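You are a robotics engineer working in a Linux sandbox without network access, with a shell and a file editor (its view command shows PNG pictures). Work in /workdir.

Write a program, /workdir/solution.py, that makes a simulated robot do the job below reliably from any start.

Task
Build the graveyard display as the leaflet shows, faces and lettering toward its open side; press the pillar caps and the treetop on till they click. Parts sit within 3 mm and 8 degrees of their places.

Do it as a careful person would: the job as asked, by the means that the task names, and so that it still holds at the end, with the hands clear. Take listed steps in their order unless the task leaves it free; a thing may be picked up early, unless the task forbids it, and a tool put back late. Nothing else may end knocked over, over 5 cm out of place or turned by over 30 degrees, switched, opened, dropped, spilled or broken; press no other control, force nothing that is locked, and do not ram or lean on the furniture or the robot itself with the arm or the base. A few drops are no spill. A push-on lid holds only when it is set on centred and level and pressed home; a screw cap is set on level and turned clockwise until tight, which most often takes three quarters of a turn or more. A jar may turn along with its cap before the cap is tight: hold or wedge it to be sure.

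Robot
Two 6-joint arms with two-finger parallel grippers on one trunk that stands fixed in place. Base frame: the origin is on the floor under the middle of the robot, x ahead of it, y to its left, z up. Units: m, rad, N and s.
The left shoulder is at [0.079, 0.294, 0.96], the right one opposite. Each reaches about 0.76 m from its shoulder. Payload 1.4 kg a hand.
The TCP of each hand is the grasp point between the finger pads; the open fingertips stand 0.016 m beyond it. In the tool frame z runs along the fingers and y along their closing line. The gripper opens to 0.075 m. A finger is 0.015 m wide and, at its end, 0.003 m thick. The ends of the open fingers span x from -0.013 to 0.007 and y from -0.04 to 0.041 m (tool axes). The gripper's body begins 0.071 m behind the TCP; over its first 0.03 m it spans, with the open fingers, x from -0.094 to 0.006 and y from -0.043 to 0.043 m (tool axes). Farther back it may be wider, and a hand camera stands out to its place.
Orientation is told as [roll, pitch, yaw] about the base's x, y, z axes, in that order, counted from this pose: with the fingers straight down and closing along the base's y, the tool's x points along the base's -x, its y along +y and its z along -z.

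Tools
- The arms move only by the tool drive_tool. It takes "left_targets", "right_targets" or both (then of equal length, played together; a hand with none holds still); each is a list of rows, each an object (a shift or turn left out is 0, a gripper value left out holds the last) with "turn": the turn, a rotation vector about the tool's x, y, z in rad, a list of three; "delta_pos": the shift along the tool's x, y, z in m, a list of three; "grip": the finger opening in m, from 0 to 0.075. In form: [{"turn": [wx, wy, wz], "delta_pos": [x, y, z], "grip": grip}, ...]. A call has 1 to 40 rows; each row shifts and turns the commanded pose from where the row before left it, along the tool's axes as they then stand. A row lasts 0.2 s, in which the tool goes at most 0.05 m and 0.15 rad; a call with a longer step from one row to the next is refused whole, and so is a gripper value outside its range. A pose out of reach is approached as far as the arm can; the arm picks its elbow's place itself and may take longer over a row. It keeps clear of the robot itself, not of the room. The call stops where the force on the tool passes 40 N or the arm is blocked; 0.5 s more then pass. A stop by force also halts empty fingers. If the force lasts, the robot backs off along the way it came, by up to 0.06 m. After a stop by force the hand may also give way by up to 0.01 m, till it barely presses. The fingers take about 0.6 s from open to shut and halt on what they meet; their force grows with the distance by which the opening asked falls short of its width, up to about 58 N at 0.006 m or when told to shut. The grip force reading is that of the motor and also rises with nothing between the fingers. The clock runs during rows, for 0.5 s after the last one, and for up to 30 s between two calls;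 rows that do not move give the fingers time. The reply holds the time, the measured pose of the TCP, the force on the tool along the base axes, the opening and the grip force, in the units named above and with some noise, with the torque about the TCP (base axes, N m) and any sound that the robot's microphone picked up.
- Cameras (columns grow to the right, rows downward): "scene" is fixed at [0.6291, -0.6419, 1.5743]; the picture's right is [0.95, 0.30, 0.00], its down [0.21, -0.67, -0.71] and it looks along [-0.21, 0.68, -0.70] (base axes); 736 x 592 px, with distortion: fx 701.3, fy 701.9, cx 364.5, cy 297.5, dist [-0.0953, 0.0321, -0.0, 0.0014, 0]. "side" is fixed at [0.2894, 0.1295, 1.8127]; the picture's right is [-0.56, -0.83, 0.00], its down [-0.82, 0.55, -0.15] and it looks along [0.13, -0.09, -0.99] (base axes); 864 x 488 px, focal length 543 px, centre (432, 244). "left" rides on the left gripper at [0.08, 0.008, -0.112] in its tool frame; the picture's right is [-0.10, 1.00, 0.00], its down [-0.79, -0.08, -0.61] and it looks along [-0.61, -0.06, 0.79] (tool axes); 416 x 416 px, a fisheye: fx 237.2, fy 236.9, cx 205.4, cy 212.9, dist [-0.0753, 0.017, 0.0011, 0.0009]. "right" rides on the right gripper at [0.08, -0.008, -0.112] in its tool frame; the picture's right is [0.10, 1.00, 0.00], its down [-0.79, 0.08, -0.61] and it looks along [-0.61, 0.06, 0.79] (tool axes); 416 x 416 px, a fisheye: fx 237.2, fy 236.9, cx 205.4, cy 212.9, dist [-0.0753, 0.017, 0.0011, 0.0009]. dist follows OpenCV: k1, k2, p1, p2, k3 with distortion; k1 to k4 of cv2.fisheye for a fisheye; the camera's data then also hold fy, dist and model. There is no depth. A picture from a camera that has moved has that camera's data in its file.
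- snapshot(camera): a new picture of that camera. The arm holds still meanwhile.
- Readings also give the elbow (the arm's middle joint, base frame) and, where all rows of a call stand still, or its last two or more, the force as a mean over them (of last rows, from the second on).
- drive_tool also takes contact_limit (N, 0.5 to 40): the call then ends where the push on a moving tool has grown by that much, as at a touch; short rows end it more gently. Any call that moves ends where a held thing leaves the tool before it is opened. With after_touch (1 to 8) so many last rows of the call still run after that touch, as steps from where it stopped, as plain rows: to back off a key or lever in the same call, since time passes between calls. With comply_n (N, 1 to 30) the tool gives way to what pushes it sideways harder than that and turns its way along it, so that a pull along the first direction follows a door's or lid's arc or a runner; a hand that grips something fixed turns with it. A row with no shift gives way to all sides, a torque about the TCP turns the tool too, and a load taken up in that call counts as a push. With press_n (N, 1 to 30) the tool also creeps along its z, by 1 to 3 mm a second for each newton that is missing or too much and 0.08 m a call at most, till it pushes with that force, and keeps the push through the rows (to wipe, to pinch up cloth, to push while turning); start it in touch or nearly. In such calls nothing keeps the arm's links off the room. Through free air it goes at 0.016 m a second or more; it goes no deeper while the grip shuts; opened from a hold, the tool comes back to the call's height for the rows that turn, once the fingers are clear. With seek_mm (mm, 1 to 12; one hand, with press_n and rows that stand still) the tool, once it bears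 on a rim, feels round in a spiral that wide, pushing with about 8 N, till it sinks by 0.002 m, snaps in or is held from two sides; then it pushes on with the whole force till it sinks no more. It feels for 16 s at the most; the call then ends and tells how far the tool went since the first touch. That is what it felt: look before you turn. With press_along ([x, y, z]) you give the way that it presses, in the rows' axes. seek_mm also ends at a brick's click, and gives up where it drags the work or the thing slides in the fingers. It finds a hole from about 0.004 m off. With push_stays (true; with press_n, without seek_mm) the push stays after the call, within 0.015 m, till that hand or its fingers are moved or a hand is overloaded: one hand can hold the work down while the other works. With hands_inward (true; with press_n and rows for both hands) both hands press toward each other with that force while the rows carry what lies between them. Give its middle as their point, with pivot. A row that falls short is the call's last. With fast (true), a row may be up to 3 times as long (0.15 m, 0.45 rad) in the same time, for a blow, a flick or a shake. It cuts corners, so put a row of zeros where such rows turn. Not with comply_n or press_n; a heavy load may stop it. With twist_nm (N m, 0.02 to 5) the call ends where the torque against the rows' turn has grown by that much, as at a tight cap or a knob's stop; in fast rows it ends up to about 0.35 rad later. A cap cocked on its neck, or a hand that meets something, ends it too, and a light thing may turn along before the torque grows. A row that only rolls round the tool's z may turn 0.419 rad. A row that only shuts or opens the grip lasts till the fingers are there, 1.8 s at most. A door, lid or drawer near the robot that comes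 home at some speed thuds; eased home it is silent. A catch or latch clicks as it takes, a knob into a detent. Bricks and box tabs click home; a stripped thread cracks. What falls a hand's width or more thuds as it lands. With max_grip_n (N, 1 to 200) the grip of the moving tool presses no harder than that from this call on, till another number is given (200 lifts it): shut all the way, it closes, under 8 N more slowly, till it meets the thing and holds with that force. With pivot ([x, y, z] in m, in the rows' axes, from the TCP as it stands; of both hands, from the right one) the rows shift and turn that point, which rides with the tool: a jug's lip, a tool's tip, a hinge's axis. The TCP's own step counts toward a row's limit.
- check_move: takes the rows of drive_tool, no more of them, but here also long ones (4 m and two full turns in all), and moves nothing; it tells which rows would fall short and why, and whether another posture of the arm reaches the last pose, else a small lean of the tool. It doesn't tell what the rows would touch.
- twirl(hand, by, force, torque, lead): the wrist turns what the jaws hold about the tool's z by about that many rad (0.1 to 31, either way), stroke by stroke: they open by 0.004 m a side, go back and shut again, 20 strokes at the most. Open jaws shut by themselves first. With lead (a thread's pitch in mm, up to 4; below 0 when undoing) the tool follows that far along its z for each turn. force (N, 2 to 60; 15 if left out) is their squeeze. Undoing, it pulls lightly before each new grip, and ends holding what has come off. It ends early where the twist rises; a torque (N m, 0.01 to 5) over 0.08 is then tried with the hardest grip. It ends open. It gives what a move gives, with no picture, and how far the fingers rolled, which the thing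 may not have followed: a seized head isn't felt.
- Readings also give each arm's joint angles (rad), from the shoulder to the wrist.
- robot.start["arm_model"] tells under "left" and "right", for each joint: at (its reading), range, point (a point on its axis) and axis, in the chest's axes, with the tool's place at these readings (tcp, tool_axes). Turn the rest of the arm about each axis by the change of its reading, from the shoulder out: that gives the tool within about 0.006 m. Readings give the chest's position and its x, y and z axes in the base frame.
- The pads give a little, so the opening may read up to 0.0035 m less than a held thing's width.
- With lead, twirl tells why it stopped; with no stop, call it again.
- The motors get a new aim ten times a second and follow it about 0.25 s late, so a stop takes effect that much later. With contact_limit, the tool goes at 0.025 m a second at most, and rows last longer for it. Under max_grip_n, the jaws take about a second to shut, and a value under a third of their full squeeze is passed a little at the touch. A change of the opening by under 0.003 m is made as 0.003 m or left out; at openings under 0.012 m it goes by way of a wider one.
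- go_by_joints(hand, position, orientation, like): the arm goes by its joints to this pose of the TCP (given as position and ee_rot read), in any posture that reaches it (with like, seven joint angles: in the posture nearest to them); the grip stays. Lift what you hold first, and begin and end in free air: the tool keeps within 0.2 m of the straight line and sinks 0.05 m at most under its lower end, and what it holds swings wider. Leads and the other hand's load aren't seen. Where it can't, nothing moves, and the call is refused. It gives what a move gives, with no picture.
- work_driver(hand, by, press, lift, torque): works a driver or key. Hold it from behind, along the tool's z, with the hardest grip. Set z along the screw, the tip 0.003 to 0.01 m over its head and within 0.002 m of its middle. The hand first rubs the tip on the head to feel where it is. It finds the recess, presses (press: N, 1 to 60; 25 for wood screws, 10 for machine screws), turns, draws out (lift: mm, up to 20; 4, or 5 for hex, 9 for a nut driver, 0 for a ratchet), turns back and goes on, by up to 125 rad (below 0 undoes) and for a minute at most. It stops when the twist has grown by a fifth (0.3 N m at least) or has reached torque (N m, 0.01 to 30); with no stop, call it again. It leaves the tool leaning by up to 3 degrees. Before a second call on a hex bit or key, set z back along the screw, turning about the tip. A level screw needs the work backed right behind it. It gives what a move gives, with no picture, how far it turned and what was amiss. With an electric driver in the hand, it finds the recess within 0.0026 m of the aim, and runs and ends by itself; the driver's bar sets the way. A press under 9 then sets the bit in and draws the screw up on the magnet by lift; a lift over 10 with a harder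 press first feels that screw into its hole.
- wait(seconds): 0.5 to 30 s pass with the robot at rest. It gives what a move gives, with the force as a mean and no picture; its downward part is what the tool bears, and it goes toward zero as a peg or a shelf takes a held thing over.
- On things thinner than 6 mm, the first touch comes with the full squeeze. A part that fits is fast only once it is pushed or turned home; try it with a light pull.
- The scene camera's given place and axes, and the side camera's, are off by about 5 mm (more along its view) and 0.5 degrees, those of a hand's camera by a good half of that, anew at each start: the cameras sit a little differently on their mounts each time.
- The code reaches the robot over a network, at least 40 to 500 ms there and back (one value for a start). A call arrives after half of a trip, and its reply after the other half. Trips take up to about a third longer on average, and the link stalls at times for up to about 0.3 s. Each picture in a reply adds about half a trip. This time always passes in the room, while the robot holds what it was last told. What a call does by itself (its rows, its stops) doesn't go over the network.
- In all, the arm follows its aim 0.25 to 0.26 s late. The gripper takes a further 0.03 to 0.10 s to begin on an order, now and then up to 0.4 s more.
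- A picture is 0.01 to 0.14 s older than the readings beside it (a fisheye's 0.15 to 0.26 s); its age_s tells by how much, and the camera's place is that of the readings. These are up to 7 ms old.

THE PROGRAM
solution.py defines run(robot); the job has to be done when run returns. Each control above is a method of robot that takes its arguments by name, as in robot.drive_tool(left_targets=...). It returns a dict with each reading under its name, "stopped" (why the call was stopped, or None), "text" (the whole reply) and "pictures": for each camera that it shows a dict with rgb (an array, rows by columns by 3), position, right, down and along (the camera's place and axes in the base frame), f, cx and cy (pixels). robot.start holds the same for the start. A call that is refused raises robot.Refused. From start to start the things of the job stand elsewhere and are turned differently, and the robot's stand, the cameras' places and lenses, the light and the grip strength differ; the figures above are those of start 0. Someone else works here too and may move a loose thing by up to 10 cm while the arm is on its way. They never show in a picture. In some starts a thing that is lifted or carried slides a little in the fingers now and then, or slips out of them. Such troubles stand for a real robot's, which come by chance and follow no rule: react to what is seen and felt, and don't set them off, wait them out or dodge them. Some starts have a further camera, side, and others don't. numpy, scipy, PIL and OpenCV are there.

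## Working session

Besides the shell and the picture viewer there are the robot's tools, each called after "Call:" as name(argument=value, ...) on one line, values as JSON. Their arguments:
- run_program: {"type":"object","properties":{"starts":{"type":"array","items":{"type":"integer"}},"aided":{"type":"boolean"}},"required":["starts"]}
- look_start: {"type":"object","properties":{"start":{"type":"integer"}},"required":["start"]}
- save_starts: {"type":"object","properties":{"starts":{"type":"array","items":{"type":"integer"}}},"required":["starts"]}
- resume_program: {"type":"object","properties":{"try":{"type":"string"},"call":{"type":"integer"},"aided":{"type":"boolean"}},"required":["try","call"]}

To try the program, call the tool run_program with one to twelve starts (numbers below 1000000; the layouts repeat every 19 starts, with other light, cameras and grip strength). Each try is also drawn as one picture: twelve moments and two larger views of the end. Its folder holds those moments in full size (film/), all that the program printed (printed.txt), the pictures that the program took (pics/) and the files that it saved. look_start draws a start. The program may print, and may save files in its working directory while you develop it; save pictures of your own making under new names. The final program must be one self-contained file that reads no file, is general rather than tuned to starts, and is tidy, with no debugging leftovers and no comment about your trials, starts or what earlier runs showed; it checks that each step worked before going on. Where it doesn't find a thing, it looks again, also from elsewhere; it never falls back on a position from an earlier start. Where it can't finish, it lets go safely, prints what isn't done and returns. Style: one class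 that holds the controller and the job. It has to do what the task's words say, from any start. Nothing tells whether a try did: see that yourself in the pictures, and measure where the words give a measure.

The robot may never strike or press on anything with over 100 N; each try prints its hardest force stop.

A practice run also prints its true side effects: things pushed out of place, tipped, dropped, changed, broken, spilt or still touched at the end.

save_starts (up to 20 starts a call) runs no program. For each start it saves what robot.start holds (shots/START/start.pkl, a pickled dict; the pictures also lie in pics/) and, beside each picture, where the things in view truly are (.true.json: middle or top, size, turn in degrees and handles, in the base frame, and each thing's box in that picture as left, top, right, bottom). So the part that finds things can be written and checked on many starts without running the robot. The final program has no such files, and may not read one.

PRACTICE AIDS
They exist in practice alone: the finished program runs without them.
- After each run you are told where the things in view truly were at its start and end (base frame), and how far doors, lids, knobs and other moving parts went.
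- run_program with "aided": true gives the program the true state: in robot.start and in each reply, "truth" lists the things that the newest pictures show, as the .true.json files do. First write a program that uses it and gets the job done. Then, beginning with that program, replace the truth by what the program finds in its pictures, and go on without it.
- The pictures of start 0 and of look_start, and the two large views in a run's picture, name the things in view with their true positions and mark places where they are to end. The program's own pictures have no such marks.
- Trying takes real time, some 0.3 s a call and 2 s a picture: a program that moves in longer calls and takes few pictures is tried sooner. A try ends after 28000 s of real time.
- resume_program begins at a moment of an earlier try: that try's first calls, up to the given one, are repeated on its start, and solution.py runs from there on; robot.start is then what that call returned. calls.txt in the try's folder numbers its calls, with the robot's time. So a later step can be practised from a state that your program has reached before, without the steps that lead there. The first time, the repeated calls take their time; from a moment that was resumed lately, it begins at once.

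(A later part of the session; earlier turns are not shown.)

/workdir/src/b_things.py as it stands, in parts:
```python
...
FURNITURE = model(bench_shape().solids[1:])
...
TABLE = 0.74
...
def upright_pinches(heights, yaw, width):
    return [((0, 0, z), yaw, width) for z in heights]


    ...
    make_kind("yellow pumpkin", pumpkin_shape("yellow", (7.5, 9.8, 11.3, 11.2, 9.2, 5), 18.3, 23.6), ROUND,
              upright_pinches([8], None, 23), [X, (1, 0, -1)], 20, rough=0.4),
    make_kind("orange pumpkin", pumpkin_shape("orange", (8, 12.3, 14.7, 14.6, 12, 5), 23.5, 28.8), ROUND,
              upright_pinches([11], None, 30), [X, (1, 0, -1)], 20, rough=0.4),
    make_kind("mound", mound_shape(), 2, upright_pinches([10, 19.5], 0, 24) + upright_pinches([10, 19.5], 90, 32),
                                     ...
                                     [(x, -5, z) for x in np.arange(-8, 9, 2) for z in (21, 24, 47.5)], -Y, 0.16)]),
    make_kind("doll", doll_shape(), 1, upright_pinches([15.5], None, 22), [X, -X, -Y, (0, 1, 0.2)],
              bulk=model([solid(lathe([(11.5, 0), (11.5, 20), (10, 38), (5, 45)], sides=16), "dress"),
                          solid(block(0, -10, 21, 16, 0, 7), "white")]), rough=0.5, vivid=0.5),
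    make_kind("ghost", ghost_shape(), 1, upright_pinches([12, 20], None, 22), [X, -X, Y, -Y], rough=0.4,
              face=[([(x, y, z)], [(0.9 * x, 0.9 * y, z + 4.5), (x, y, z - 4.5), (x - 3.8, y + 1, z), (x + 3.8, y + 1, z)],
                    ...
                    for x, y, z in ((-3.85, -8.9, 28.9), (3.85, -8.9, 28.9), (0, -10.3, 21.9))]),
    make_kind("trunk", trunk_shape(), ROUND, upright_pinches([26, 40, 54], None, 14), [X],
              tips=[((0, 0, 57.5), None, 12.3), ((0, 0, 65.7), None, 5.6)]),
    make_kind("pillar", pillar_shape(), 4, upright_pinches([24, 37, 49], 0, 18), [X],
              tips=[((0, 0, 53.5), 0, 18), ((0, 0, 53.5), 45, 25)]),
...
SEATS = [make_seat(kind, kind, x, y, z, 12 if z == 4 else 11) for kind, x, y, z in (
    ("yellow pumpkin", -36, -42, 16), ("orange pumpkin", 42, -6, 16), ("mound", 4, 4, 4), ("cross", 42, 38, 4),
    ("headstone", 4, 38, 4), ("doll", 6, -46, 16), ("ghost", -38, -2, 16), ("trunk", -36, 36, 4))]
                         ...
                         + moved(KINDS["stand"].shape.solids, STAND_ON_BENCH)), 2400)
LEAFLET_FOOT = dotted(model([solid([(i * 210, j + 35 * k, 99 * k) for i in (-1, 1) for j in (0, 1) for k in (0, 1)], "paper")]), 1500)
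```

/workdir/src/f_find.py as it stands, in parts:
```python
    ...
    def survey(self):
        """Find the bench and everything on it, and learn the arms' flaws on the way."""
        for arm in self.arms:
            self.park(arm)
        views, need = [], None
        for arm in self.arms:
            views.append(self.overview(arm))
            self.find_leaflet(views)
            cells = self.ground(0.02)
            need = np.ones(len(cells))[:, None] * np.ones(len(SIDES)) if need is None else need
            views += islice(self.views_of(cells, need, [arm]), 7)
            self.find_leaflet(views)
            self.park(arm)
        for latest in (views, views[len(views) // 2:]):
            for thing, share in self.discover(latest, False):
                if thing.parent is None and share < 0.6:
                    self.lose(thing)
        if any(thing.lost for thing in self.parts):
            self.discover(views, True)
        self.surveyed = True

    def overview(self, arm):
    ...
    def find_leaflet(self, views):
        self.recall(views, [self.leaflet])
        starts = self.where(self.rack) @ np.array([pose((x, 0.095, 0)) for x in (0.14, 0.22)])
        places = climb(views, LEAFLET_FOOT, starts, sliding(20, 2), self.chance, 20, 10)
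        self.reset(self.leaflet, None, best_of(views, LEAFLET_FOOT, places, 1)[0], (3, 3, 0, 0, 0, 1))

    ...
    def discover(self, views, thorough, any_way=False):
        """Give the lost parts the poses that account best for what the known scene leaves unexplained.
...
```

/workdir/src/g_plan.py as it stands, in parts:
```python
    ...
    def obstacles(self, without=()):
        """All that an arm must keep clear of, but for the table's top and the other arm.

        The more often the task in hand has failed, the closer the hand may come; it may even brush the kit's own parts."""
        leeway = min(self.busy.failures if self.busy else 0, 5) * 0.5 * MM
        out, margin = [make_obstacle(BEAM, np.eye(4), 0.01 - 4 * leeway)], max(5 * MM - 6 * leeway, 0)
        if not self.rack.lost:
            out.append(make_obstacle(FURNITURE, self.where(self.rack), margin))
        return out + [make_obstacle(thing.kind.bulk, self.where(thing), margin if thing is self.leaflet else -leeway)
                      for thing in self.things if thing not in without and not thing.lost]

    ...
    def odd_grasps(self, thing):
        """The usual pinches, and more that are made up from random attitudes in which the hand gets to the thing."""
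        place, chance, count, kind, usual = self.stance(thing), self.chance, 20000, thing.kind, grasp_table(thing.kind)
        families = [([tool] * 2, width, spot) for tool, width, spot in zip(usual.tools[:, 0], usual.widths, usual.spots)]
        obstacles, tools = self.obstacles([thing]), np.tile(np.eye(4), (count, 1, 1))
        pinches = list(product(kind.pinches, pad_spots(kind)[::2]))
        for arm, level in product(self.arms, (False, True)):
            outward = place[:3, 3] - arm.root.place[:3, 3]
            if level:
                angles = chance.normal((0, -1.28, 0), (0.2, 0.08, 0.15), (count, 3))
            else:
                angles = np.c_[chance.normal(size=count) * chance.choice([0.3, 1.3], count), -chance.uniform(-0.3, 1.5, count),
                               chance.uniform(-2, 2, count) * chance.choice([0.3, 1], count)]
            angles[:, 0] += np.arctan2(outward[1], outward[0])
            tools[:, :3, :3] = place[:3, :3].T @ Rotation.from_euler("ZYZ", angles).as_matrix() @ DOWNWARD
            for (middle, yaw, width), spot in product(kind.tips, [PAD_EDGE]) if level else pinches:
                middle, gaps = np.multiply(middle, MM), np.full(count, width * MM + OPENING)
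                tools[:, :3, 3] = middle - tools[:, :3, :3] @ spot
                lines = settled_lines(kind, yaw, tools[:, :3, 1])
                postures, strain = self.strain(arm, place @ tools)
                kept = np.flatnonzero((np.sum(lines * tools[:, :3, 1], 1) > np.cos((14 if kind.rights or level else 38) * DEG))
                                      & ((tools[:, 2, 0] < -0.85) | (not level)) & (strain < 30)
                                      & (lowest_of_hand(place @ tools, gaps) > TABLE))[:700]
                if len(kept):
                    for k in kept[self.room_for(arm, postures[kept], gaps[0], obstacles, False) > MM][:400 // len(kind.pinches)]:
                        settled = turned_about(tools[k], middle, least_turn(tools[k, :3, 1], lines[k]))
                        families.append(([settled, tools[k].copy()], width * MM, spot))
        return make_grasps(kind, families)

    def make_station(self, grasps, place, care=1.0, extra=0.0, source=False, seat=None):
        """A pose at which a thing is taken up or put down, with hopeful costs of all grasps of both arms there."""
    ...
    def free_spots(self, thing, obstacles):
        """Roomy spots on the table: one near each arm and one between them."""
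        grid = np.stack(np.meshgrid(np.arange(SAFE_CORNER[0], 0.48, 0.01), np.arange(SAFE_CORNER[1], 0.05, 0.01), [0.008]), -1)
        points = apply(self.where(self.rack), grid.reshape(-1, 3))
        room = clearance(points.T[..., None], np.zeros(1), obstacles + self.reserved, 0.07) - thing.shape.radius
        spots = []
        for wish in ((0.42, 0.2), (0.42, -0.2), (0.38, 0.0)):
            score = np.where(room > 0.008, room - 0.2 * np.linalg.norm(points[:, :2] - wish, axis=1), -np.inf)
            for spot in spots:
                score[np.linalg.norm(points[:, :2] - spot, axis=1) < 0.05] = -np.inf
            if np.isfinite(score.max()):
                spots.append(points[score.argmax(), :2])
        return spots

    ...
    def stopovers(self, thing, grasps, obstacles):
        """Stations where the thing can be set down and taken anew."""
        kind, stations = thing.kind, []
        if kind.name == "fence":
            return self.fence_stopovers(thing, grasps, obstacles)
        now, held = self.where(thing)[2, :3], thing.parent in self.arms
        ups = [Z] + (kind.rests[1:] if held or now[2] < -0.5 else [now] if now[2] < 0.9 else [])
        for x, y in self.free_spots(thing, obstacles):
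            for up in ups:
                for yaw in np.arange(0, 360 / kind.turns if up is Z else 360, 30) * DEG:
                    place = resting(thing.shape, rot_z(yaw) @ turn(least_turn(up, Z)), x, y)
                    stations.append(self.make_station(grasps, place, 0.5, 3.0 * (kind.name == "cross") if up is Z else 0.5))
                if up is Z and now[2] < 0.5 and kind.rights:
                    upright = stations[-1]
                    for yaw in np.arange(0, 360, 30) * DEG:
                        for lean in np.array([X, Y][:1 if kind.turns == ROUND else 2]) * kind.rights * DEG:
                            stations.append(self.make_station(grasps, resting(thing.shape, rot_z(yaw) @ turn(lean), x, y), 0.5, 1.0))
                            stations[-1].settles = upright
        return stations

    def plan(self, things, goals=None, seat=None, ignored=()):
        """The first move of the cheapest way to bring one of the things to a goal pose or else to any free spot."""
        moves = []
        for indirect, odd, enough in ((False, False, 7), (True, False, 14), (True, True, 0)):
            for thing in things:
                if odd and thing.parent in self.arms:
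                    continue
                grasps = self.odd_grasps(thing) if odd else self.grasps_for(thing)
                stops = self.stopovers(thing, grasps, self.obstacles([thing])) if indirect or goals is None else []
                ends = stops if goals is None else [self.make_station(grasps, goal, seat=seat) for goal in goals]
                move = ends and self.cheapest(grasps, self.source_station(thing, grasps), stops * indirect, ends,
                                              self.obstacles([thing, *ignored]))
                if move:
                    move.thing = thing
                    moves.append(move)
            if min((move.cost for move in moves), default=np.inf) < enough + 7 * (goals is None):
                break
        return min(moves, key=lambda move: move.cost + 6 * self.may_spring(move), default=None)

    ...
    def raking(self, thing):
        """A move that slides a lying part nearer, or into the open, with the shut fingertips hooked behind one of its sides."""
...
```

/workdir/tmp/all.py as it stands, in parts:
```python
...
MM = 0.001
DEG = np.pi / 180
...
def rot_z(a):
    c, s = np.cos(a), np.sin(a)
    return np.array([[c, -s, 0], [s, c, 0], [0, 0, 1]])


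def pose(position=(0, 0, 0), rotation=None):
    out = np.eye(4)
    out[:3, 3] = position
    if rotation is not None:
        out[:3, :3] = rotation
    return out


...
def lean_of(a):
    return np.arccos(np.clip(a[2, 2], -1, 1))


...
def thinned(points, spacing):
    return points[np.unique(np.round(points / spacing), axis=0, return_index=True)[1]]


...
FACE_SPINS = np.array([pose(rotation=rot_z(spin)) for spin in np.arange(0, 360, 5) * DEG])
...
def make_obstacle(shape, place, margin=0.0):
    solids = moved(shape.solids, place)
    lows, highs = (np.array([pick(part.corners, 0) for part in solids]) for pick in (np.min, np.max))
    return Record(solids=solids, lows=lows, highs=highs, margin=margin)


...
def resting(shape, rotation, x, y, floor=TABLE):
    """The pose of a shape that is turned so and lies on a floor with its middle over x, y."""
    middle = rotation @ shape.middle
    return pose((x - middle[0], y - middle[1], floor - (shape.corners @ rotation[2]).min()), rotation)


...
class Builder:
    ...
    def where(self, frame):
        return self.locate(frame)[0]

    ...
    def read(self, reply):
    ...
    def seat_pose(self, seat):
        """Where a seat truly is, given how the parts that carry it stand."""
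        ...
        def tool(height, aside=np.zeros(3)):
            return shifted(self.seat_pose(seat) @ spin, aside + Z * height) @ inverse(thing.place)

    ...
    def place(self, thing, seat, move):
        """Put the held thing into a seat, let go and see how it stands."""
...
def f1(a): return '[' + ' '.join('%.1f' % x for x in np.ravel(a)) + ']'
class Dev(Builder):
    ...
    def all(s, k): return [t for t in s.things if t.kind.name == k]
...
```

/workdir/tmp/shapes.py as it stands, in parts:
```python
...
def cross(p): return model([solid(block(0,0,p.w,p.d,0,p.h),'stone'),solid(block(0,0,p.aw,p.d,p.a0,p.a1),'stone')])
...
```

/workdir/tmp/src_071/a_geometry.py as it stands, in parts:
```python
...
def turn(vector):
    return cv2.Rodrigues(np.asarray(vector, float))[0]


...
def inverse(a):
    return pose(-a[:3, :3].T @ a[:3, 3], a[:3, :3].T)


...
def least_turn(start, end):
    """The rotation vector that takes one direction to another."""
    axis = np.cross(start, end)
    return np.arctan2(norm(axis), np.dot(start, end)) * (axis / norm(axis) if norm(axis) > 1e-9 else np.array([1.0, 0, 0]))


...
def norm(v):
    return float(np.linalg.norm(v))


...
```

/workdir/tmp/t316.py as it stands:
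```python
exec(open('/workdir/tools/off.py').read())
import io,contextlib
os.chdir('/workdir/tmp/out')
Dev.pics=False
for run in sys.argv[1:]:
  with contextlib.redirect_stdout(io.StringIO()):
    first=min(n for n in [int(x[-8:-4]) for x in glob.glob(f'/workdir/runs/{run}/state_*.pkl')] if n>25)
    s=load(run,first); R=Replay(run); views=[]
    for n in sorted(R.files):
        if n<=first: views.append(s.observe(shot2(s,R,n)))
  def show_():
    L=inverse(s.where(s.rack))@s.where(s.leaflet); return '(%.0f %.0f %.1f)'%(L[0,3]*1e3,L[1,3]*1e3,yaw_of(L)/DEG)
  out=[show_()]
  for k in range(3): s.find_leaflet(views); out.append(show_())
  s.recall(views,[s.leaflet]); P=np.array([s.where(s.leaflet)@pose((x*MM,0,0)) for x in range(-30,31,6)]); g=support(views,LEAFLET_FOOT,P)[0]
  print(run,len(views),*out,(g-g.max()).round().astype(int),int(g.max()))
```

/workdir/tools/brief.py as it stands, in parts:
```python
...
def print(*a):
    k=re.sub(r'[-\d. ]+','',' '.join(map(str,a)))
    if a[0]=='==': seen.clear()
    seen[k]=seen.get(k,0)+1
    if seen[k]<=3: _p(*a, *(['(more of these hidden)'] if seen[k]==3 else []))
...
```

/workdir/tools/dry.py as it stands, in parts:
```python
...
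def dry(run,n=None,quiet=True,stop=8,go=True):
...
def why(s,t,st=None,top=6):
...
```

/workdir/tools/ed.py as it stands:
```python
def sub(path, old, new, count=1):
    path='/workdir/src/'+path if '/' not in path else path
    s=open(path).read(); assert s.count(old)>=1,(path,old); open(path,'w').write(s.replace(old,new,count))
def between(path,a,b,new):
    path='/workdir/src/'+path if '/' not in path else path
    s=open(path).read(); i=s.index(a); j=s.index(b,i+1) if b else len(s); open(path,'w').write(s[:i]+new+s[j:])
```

```bash
cd /workdir && PYTHONPATH=tools python - <<'E'
from ed import *
sub('src/f_find.py','''            self.discover(views, True)
        self.surveyed = True''','''            self.discover(views, True)
        self.find_leaflet(views)
        self.surveyed = True''')
sub('src/b_things.py','''"paper")]), 1500)''','''"paper")]), 4000)''')
sub('src/g_plan.py','''max(5 * MM - 6 * leeway, 0)''','''max(5 * MM - 6 * leeway, -2 * leeway)''')
sub('src/g_plan.py','''make_obstacle(FURNITURE, self.where(self.rack), margin))''','''make_obstacle(FURNITURE, self.where(self.rack), max(margin, 0)))''')
E
python tmp/t316.py 072_start9 068_start313 069_start332 2>&1 | tail -3; grep -aE "PLAN|TROUBLE|FOUND|rake|GAP|DRAG" runs/072_start10/printed.txt | awk '$1>=495' | sed 's/  */ /g' | cut -c1-120 | head -20; cat > tmp/t317.py <<'E'
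exec(open('/workdir/tools/dry.py').read().split("if __name__")[0])
s=dry('072_start10',530,go=False)
for t in s.parts:
    if t not in s.seated.values(): print(t.kind.name,t.lost,f1(s.where(t)[:3,3]*1e3),'lean %.0f'%(lean_of(s.where(t))/DEG),t.failures)
t=s.all('ghost')[0]; s.busy=t; print(t.faced); why(s,t,top=3)
m=s.plan([t]); print('aside',m and m.cost)
spots=s.free_spots(t,s.obstacles([t])); print(spots)
m=s.plan([t],[pose((x,y,TABLE),rot_z(yaw*DEG)) for x,y in spots for yaw in (-110,-90,-70)]); print('upright',m and m.cost)
E
python tmp/t317.py 2>&1 | tail -32
```

```text
072_start9 16 (190 105 1.0) (210 104 0.9) (210 103 1.3) (208 105 0.6) [-3182 -2077 -1044  -218  -566     0  -581 -1269 -1962 -3069 -4530] 32230
068_start313 16 (209 103 1.7) (215 104 1.5) (218 105 1.5) (218 105 1.8) [-3441 -2416 -1908 -1047  -226     0  -731 -2308 -3546 -4916 -6411] 34643
069_start332 16 (216 105 1.1) (215 103 1.9) (214 105 1.8) (215 104 2.3) [-4678 -3040 -2603 -1850 -1096     0  -923 -2054 -3155 -4722 -5939] 34086
495 PLAN t1380 cpu121 aside ghost [516.1 -148.4] right cost 0.7 to [510.6 -144.6] tilts 0 0 w22 z12 lean False
505 TROUBLE dropped on purpose ghost [482.0 -146.6 781.8]
505 TROUBLE the ghost has slipped out of the fingers
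513 FOUND ghost [491.0 -132.8 751.7] up [-1.0 0.0 0.0] yaw 78 [2404.3 2902.8 2783.6] err[-3.8 -2.8 1.7]
530 TROUBLE no way to move the ghost
538 FOUND ghost [491.9 -132.1 751.7] up [0.0 1.0 0.0] yaw 169 [2522.3 3005.9 2906.2] err[-3.8 -2.3 1.7]
553 TROUBLE no way to move the ghost
562 TROUBLE no way to move the ghost
574 FOUND ghost [491.7 -132.2 751.7] up [-1.0 0.0 0.0] yaw 80 [3027.1 3657.3 3546.6] err[-4.1 -2.8 1.7]
589 TROUBLE no way to move the ghost
599 TROUBLE no way to move the ghost
615 FOUND ghost [492.3 -131.3 751.7] up [1.0 0.0 0.0] yaw -98 [3182.1 3965.3 3798.7] err[-4.6 -1.7 1.7]
631 TROUBLE no way to move the ghost
641 TROUBLE no way to move the ghost
659 FOUND ghost [491.8 -131.9 751.7] up [1.0 0.0 0.0] yaw -101 [2936.5 3779.6 3551.9] err[-4.0 -2.5 1.7]
676 TROUBLE no way to move the ghost
688 TROUBLE no way to move the ghost
ghost True [491.3 -131.8 752.0] lean 94 2
trunk False [638.5 -210.5 744.0] lean 0 0
pillar False [520.4 156.5 740.0] lean 0 0
pillar False [460.0 181.5 740.0] lean 0 0
pillar False [548.6 256.1 740.0] lean 0 0
pillar False [521.9 315.0 740.0] lean 0 0
fence False [646.6 241.6 744.0] lean 0 0
fence False [684.7 240.5 744.0] lean 0 0
fence False [608.4 242.7 744.0] lean 0 0
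cap False [431.7 -123.1 740.0] lean 0 0
cap False [439.3 237.6 740.0] lean 0 1
cap False [502.0 254.7 740.0] lean 0 0
cap False [432.9 298.2 740.0] lean 0 0
treetop False [455.2 -194.3 748.3] lean 84 0
False
ghost [491.3 -131.8 752.0] up [0.2 1.0 -0.1] yaw 177 hopeful [21 78]
   left tilt 27 bear -43 z12 strain 0.7 0.8 tab 3.5 []
   left tilt 35 bear -90 z12 strain 1.1 1.6 tab 9.6 [('headstone', 3, 0)]
   left tilt 33 bear -59 z12 strain 0.4 0.5 tab 1.1 []
   right tilt 9 bear 124 z12 strain 0.6 0.8 tab 12.0 []
   right tilt 9 bear -36 z12 strain 0.4 0.5 tab 12.0 []
   right tilt 10 bear 25 z12 strain 0.3 0.4 tab 11.9 []
aside 4.2611036
[array([0.64, 0.1 ]), array([ 0.51, -0.14]), array([ 0.55, -0.12])]
upright None
```

```bash
cd /workdir && PYTHONPATH=tools python - <<'E'
from ed import *
between('src/g_plan.py','''        now, held = self.where(thing)[2, :3], thing.parent in self.arms''','''    def plan(self''','''        now, held, yaws = self.where(thing)[2, :3], thing.parent in self.arms, np.arange(0, 360, 30) * DEG
        sides = kind.rests[1:] if held or now[2] < -0.5 else [now] if now[2] < 0.9 else []
        axes = thinned(np.array([np.cross(side, Z) / norm(side[:2]) for side in sides if norm(side[:2]) > 0.3]).reshape(-1, 3), 0.1)
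        for x, y in self.free_spots(thing, obstacles):
            def station(rotation, extra):
                return self.make_station(grasps, resting(thing.shape, rotation, x, y), 0.5, extra)

            stations += [station(rot_z(yaw) @ turn(least_turn(side, Z)), 0.5) for side in sides for yaw in yaws]
            uprights = [station(rot_z(yaw), 3.0 * (kind.name == "cross")) for yaw in yaws[yaws < 2 * np.pi / kind.turns]]
            stations += uprights
            for (k, yaw), axis, share in product(enumerate(yaws), axes, (0.5, 1)) if now[2] < 0.5 and kind.rights else ():
                stations.append(station(rot_z(yaw) @ turn(axis * share * kind.rights * DEG), 2 * share ** 2))
                stations[-1].settles = uprights[k % len(uprights)]
        return stations

''')
sub('src/g_plan.py','''np.cos((14 if kind.rights or level else 38) * DEG))''','''np.cos((14 if kind.rights >= 20 or level else 38) * DEG))''')
sub('src/g_plan.py','''        spots = []
        for wish in ((0.42, 0.2), (0.42, -0.2), (0.38, 0.0)):''','''        spots = []
        for wish in ((0.42, 0.2), (0.42, -0.2), (0.38, 0.0)) + self.chance.normal(0, 0.025 * min(thing.failures, 4), (3, 2)):''')
sub('src/b_things.py','''upright_pinches([8], None, 23), [X, (1, 0, -1)], 20,''','''upright_pinches([8], None, 23), [X, (1, 0, -1)], 44,''')
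sub('src/b_things.py','''upright_pinches([11], None, 30), [X, (1, 0, -1)], 20,''','''upright_pinches([11], None, 30), [X, (1, 0, -1)], 44,''')
sub('src/b_things.py','''[X, -X, -Y, (0, 1, 0.2)],''','''[X, -X, -Y, (0, 1, 0.2)], 12,''')
sub('src/b_things.py','''[X, -X, Y, -Y], rough=0.4,''','''[X, -X, Y, -Y], 18, rough=0.4,''')
sub('src/b_things.py','''None, 14), [X],''','''None, 14), [X], 7,''')
sub('src/b_things.py','''0, 18), [X],''','''0, 18), [X], 8,''')
E
grep -n "def thinned" -A8 src/*.py; grep -n "def least_turn" -A6 src/a_geometry.py; cat > tmp/t318.py <<'E'
exec(open('/workdir/tools/dry.py').read().split("if __name__")[0])
def tryit(run,n,kind,seat=None):
    s=dry(run,n,go=False); t=min([t for t in s.all(kind) if not t.lost and t not in s.seated.values()],key=lambda t:t.place[2,2]); s.busy=t; t0=time.process_time(); t.faced=True; t.failures=0
    seat=next(x for x in SEATS if x.kind is t.kind and x.name not in s.seated)
    m=s.plan([t],s.seat_pose(seat)@(FACE_SPINS[::3] if kind=='treetop' else FACE_SPINS[:1]),seat)
    print(run,kind,'lean %.0f'%(lean_of(t.place)/DEG),m and ('cost %.1f'%m.cost,'to lean %.0f'%(lean_of(m.tool@inverse(m.held))/DEG),m.leaning),'cpu %.1f'%(time.process_time()-t0)); return s,t
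tryit('072_start10',520,'ghost'); tryit('072_start10',148,'yellow pumpkin'); tryit('072_start11',72,'yellow pumpkin'); tryit('072_start3',105,'orange pumpkin'); tryit('072_start3',280,'ghost'); tryit('072_start8',307,'ghost')
tryit('072_start0',233,'doll'); tryit('072_start1',481,'pillar'); tryit('072_start4',392,'trunk'); tryit('072_start9',242,'mound'); tryit('072_start2',109,'mound'); tryit('072_start0',588,'cap')
s,t=tryit('072_start2',839,'treetop'); why(s,t,top=3); print(s.plan([t]) is not None, s.raking(t) is not None)
E
python tmp/t318.py 2>&1 | grep -v pkl | tail -32; python tools/pic.py 072_start12 730 732 734 full; cp tmp/a.png tmp/b.png;  python tools/pic.py 072_start11 895 897 899 full; cp tmp/a.png tmp/c.png; python tools/pic.py 072_start1 708 710 712 full; python -c "
import cv2,numpy as np
cv2.imwrite('tmp/a.png',np.vstack([cv2.imread('tmp/%s.png'%k)[150:] for k in 'bca']))"
```

```text
src/b_shapes.py:83:def thinned(points, spacing):
src/b_shapes.py-84-    return points[np.unique(np.round(points / spacing), axis=0, return_index=True)[1]]
src/b_shapes.py-85-
src/b_shapes.py-86-
src/b_shapes.py-87-def skin(shape, spacing):
src/b_shapes.py-88-    """Points all over the outside of a shape."""
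src/b_shapes.py-89-    points = [shape.corners]
src/b_shapes.py-90-    for triangle in np.concatenate([part.triangles for part in shape.solids]):
src/b_shapes.py-91-        count = int(np.ptp(triangle, axis=0).max() / (0.7 * spacing)) + 1
80:def least_turn(start, end):
81-    """The rotation vector that takes one direction to another."""
82-    axis = np.cross(start, end)
83-    return np.arctan2(norm(axis), np.dot(start, end)) * (axis / norm(axis) if norm(axis) > 1e-9 else np.array([1.0, 0, 0]))
84-
85-
86-def skew(v):
072_start10 ghost lean 94 ('cost 11.6', 'to lean 94', np.False_) cpu 2.0
072_start10 yellow pumpkin lean 133 ('cost 15.3', 'to lean 135', np.False_) cpu 5.8
072_start11 yellow pumpkin lean 134 ('cost 11.7', 'to lean 90', np.False_) cpu 3.7
072_start3 orange pumpkin lean 138 ('cost 14.7', 'to lean 90', np.False_) cpu 19.2
072_start3 ghost lean 96 ('cost 19.0', 'to lean 96', np.False_) cpu 11.6
072_start8 ghost lean 94 ('cost 10.8', 'to lean 94', np.False_) cpu 2.4
072_start0 doll lean 93 ('cost 12.0', 'to lean 93', np.False_) cpu 2.6
072_start1 pillar lean 89 ('cost 18.4', 'to lean 89', np.True_) cpu 4.3
072_start4 trunk lean 93 ('cost 13.9', 'to lean 93', np.False_) cpu 2.0
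072_start9 mound lean 153 ('cost 14.3', 'to lean 90', np.True_) cpu 10.0
072_start2 mound lean 89 ('cost 10.5', 'to lean 89', np.False_) cpu 3.1
072_start0 cap lean 109 ('cost 18.2', 'to lean 109', np.True_) cpu 6.0
Traceback (most recent call last):
  File "/workdir/tmp/t318.py", line 9, in <module>
    s,t=tryit('072_start2',839,'treetop'); why(s,t,top=3); print(s.plan([t]) is not None, s.raking(t) is not None)
        ~~~~~^^^^^^^^^^^^^^^^^^^^^^^^^^^^
  File "/workdir/tmp/t318.py", line 3, in tryit
    s=dry(run,n,go=False); t=min([t for t in s.all(kind) if not t.lost and t not in s.seated.values()],key=lambda t:t.place[2,2]); s.busy=t; t0=time.process_time(); t.faced=True; t.failures=0
                             ~~~^^^^^^^^^^^^^^^^^^^^^^^^^^^^^^^^^^^^^^^^^^^^^^^^^^^^^^^^^^^^^^^^^^^^^^^^^^^^^^^^^^^^^^^^^^^^^^^^^
ValueError: min() iterable argument is empty
271 271
376 376
265 265
```

View /workdir/tmp/a.png

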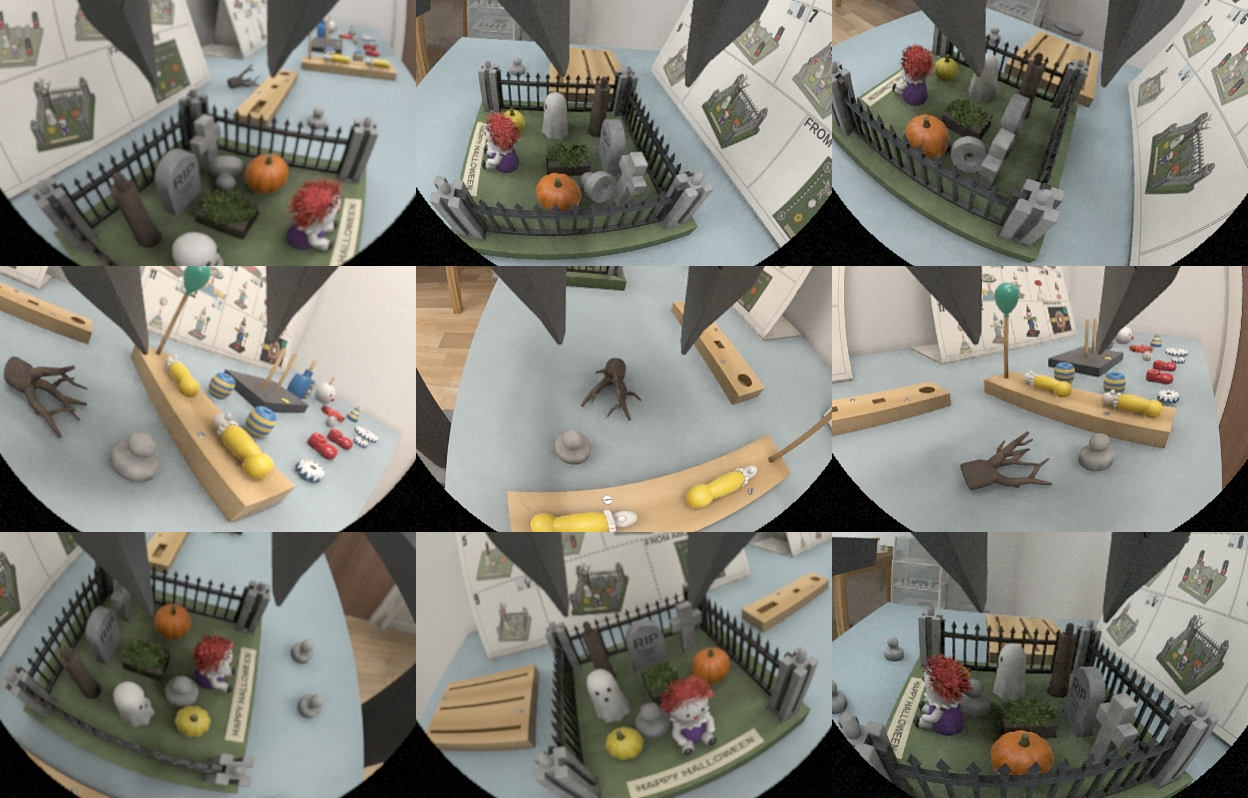

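```bash
cd /workdir && wc -l src/*.py && ls tools tmp | head -150
```

```text
   105 src/a_geometry.py
   122 src/b_shapes.py
   236 src/b_things.py
   289 src/c_vision.py
   174 src/c_vision2.py
   115 src/d_arms.py
   202 src/d_grasps.py
   445 src/e_core.py
   403 src/f_find.py
   370 src/g_plan.py
   459 src/h_handle.py
   262 src/i_job.py
     4 src/z_run.py
  3186 total
tmp:
R.pkl
R2.pkl
a.png
all.py
b.png
beam.py
c.png
cal.py
d1.txt
d2.txt
dryA.txt
dryB.txt
e1.py
e10.py
e11.py
e12.py
e13.py
e2.py
e20.py
e21.py
e3.py
e30.py
e31.py
e32.py
e33.py
e4.py
e40.py
e5.py
e6.py
e7.py
e8.py
e9.py
final.py
final_070.py
fits.pkl
fits2.pkl
hand.pkl
hand.py
hand2.pkl
held.py
hull.npy
lay.py
lenses.pkl
main.py
mounts.pkl
o1.txt
o2.txt
o9.txt
out
p1.py
plinth.pkl
r.py
r2.py
r3.py
rect.py
segs.pkl
shape2_cap.pkl
shape2_doll.pkl
shape2_tree.pkl
shape_doll.pkl
shape_ghost.pkl
shape_headstone.pkl
shape_mound.pkl
shape_orange.pkl
shape_pillar.pkl
shape_rack.pkl
shape_stand.pkl
shape_yellow.pkl
shapes.py
src_0130
src_0200
src_0255b
src_0300
src_0340
src_044
src_045
src_047
src_0500
src_0530
src_054
src_058
src_0600
src_0610
src_064
src_066
src_068
src_069
src_071
surv.py
sv0.pkl
sv1.pkl
sv13.pkl
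sv15.pkl
sv2.pkl
sv5.pkl
sv7.pkl
sv9.pkl
t1.py
t10.py
t100.py
t101.py
t102.py
t103.py
t104.py
t105.py
t106.py
t107.py
t108.py
t109.py
t11.py
t110.py
t111.py
t112.py
t113.py
t114.py
t115.py
t12.py
t120.py
t121.py
t122.py
t123.py
t13.py
t130.py
t131.py
t132.py
t133.py
t14.py
t140.py
t2.py
t20.py
t200.py
t200a.txt
t200b.txt
t201.py
t202.py
t203.py
t204.py
t205.py
t206.py
t207.py
t21.py
t210.py
t211.py
t212.py
t213.py
t214.py
t215.py
t216.py
t217.py
```

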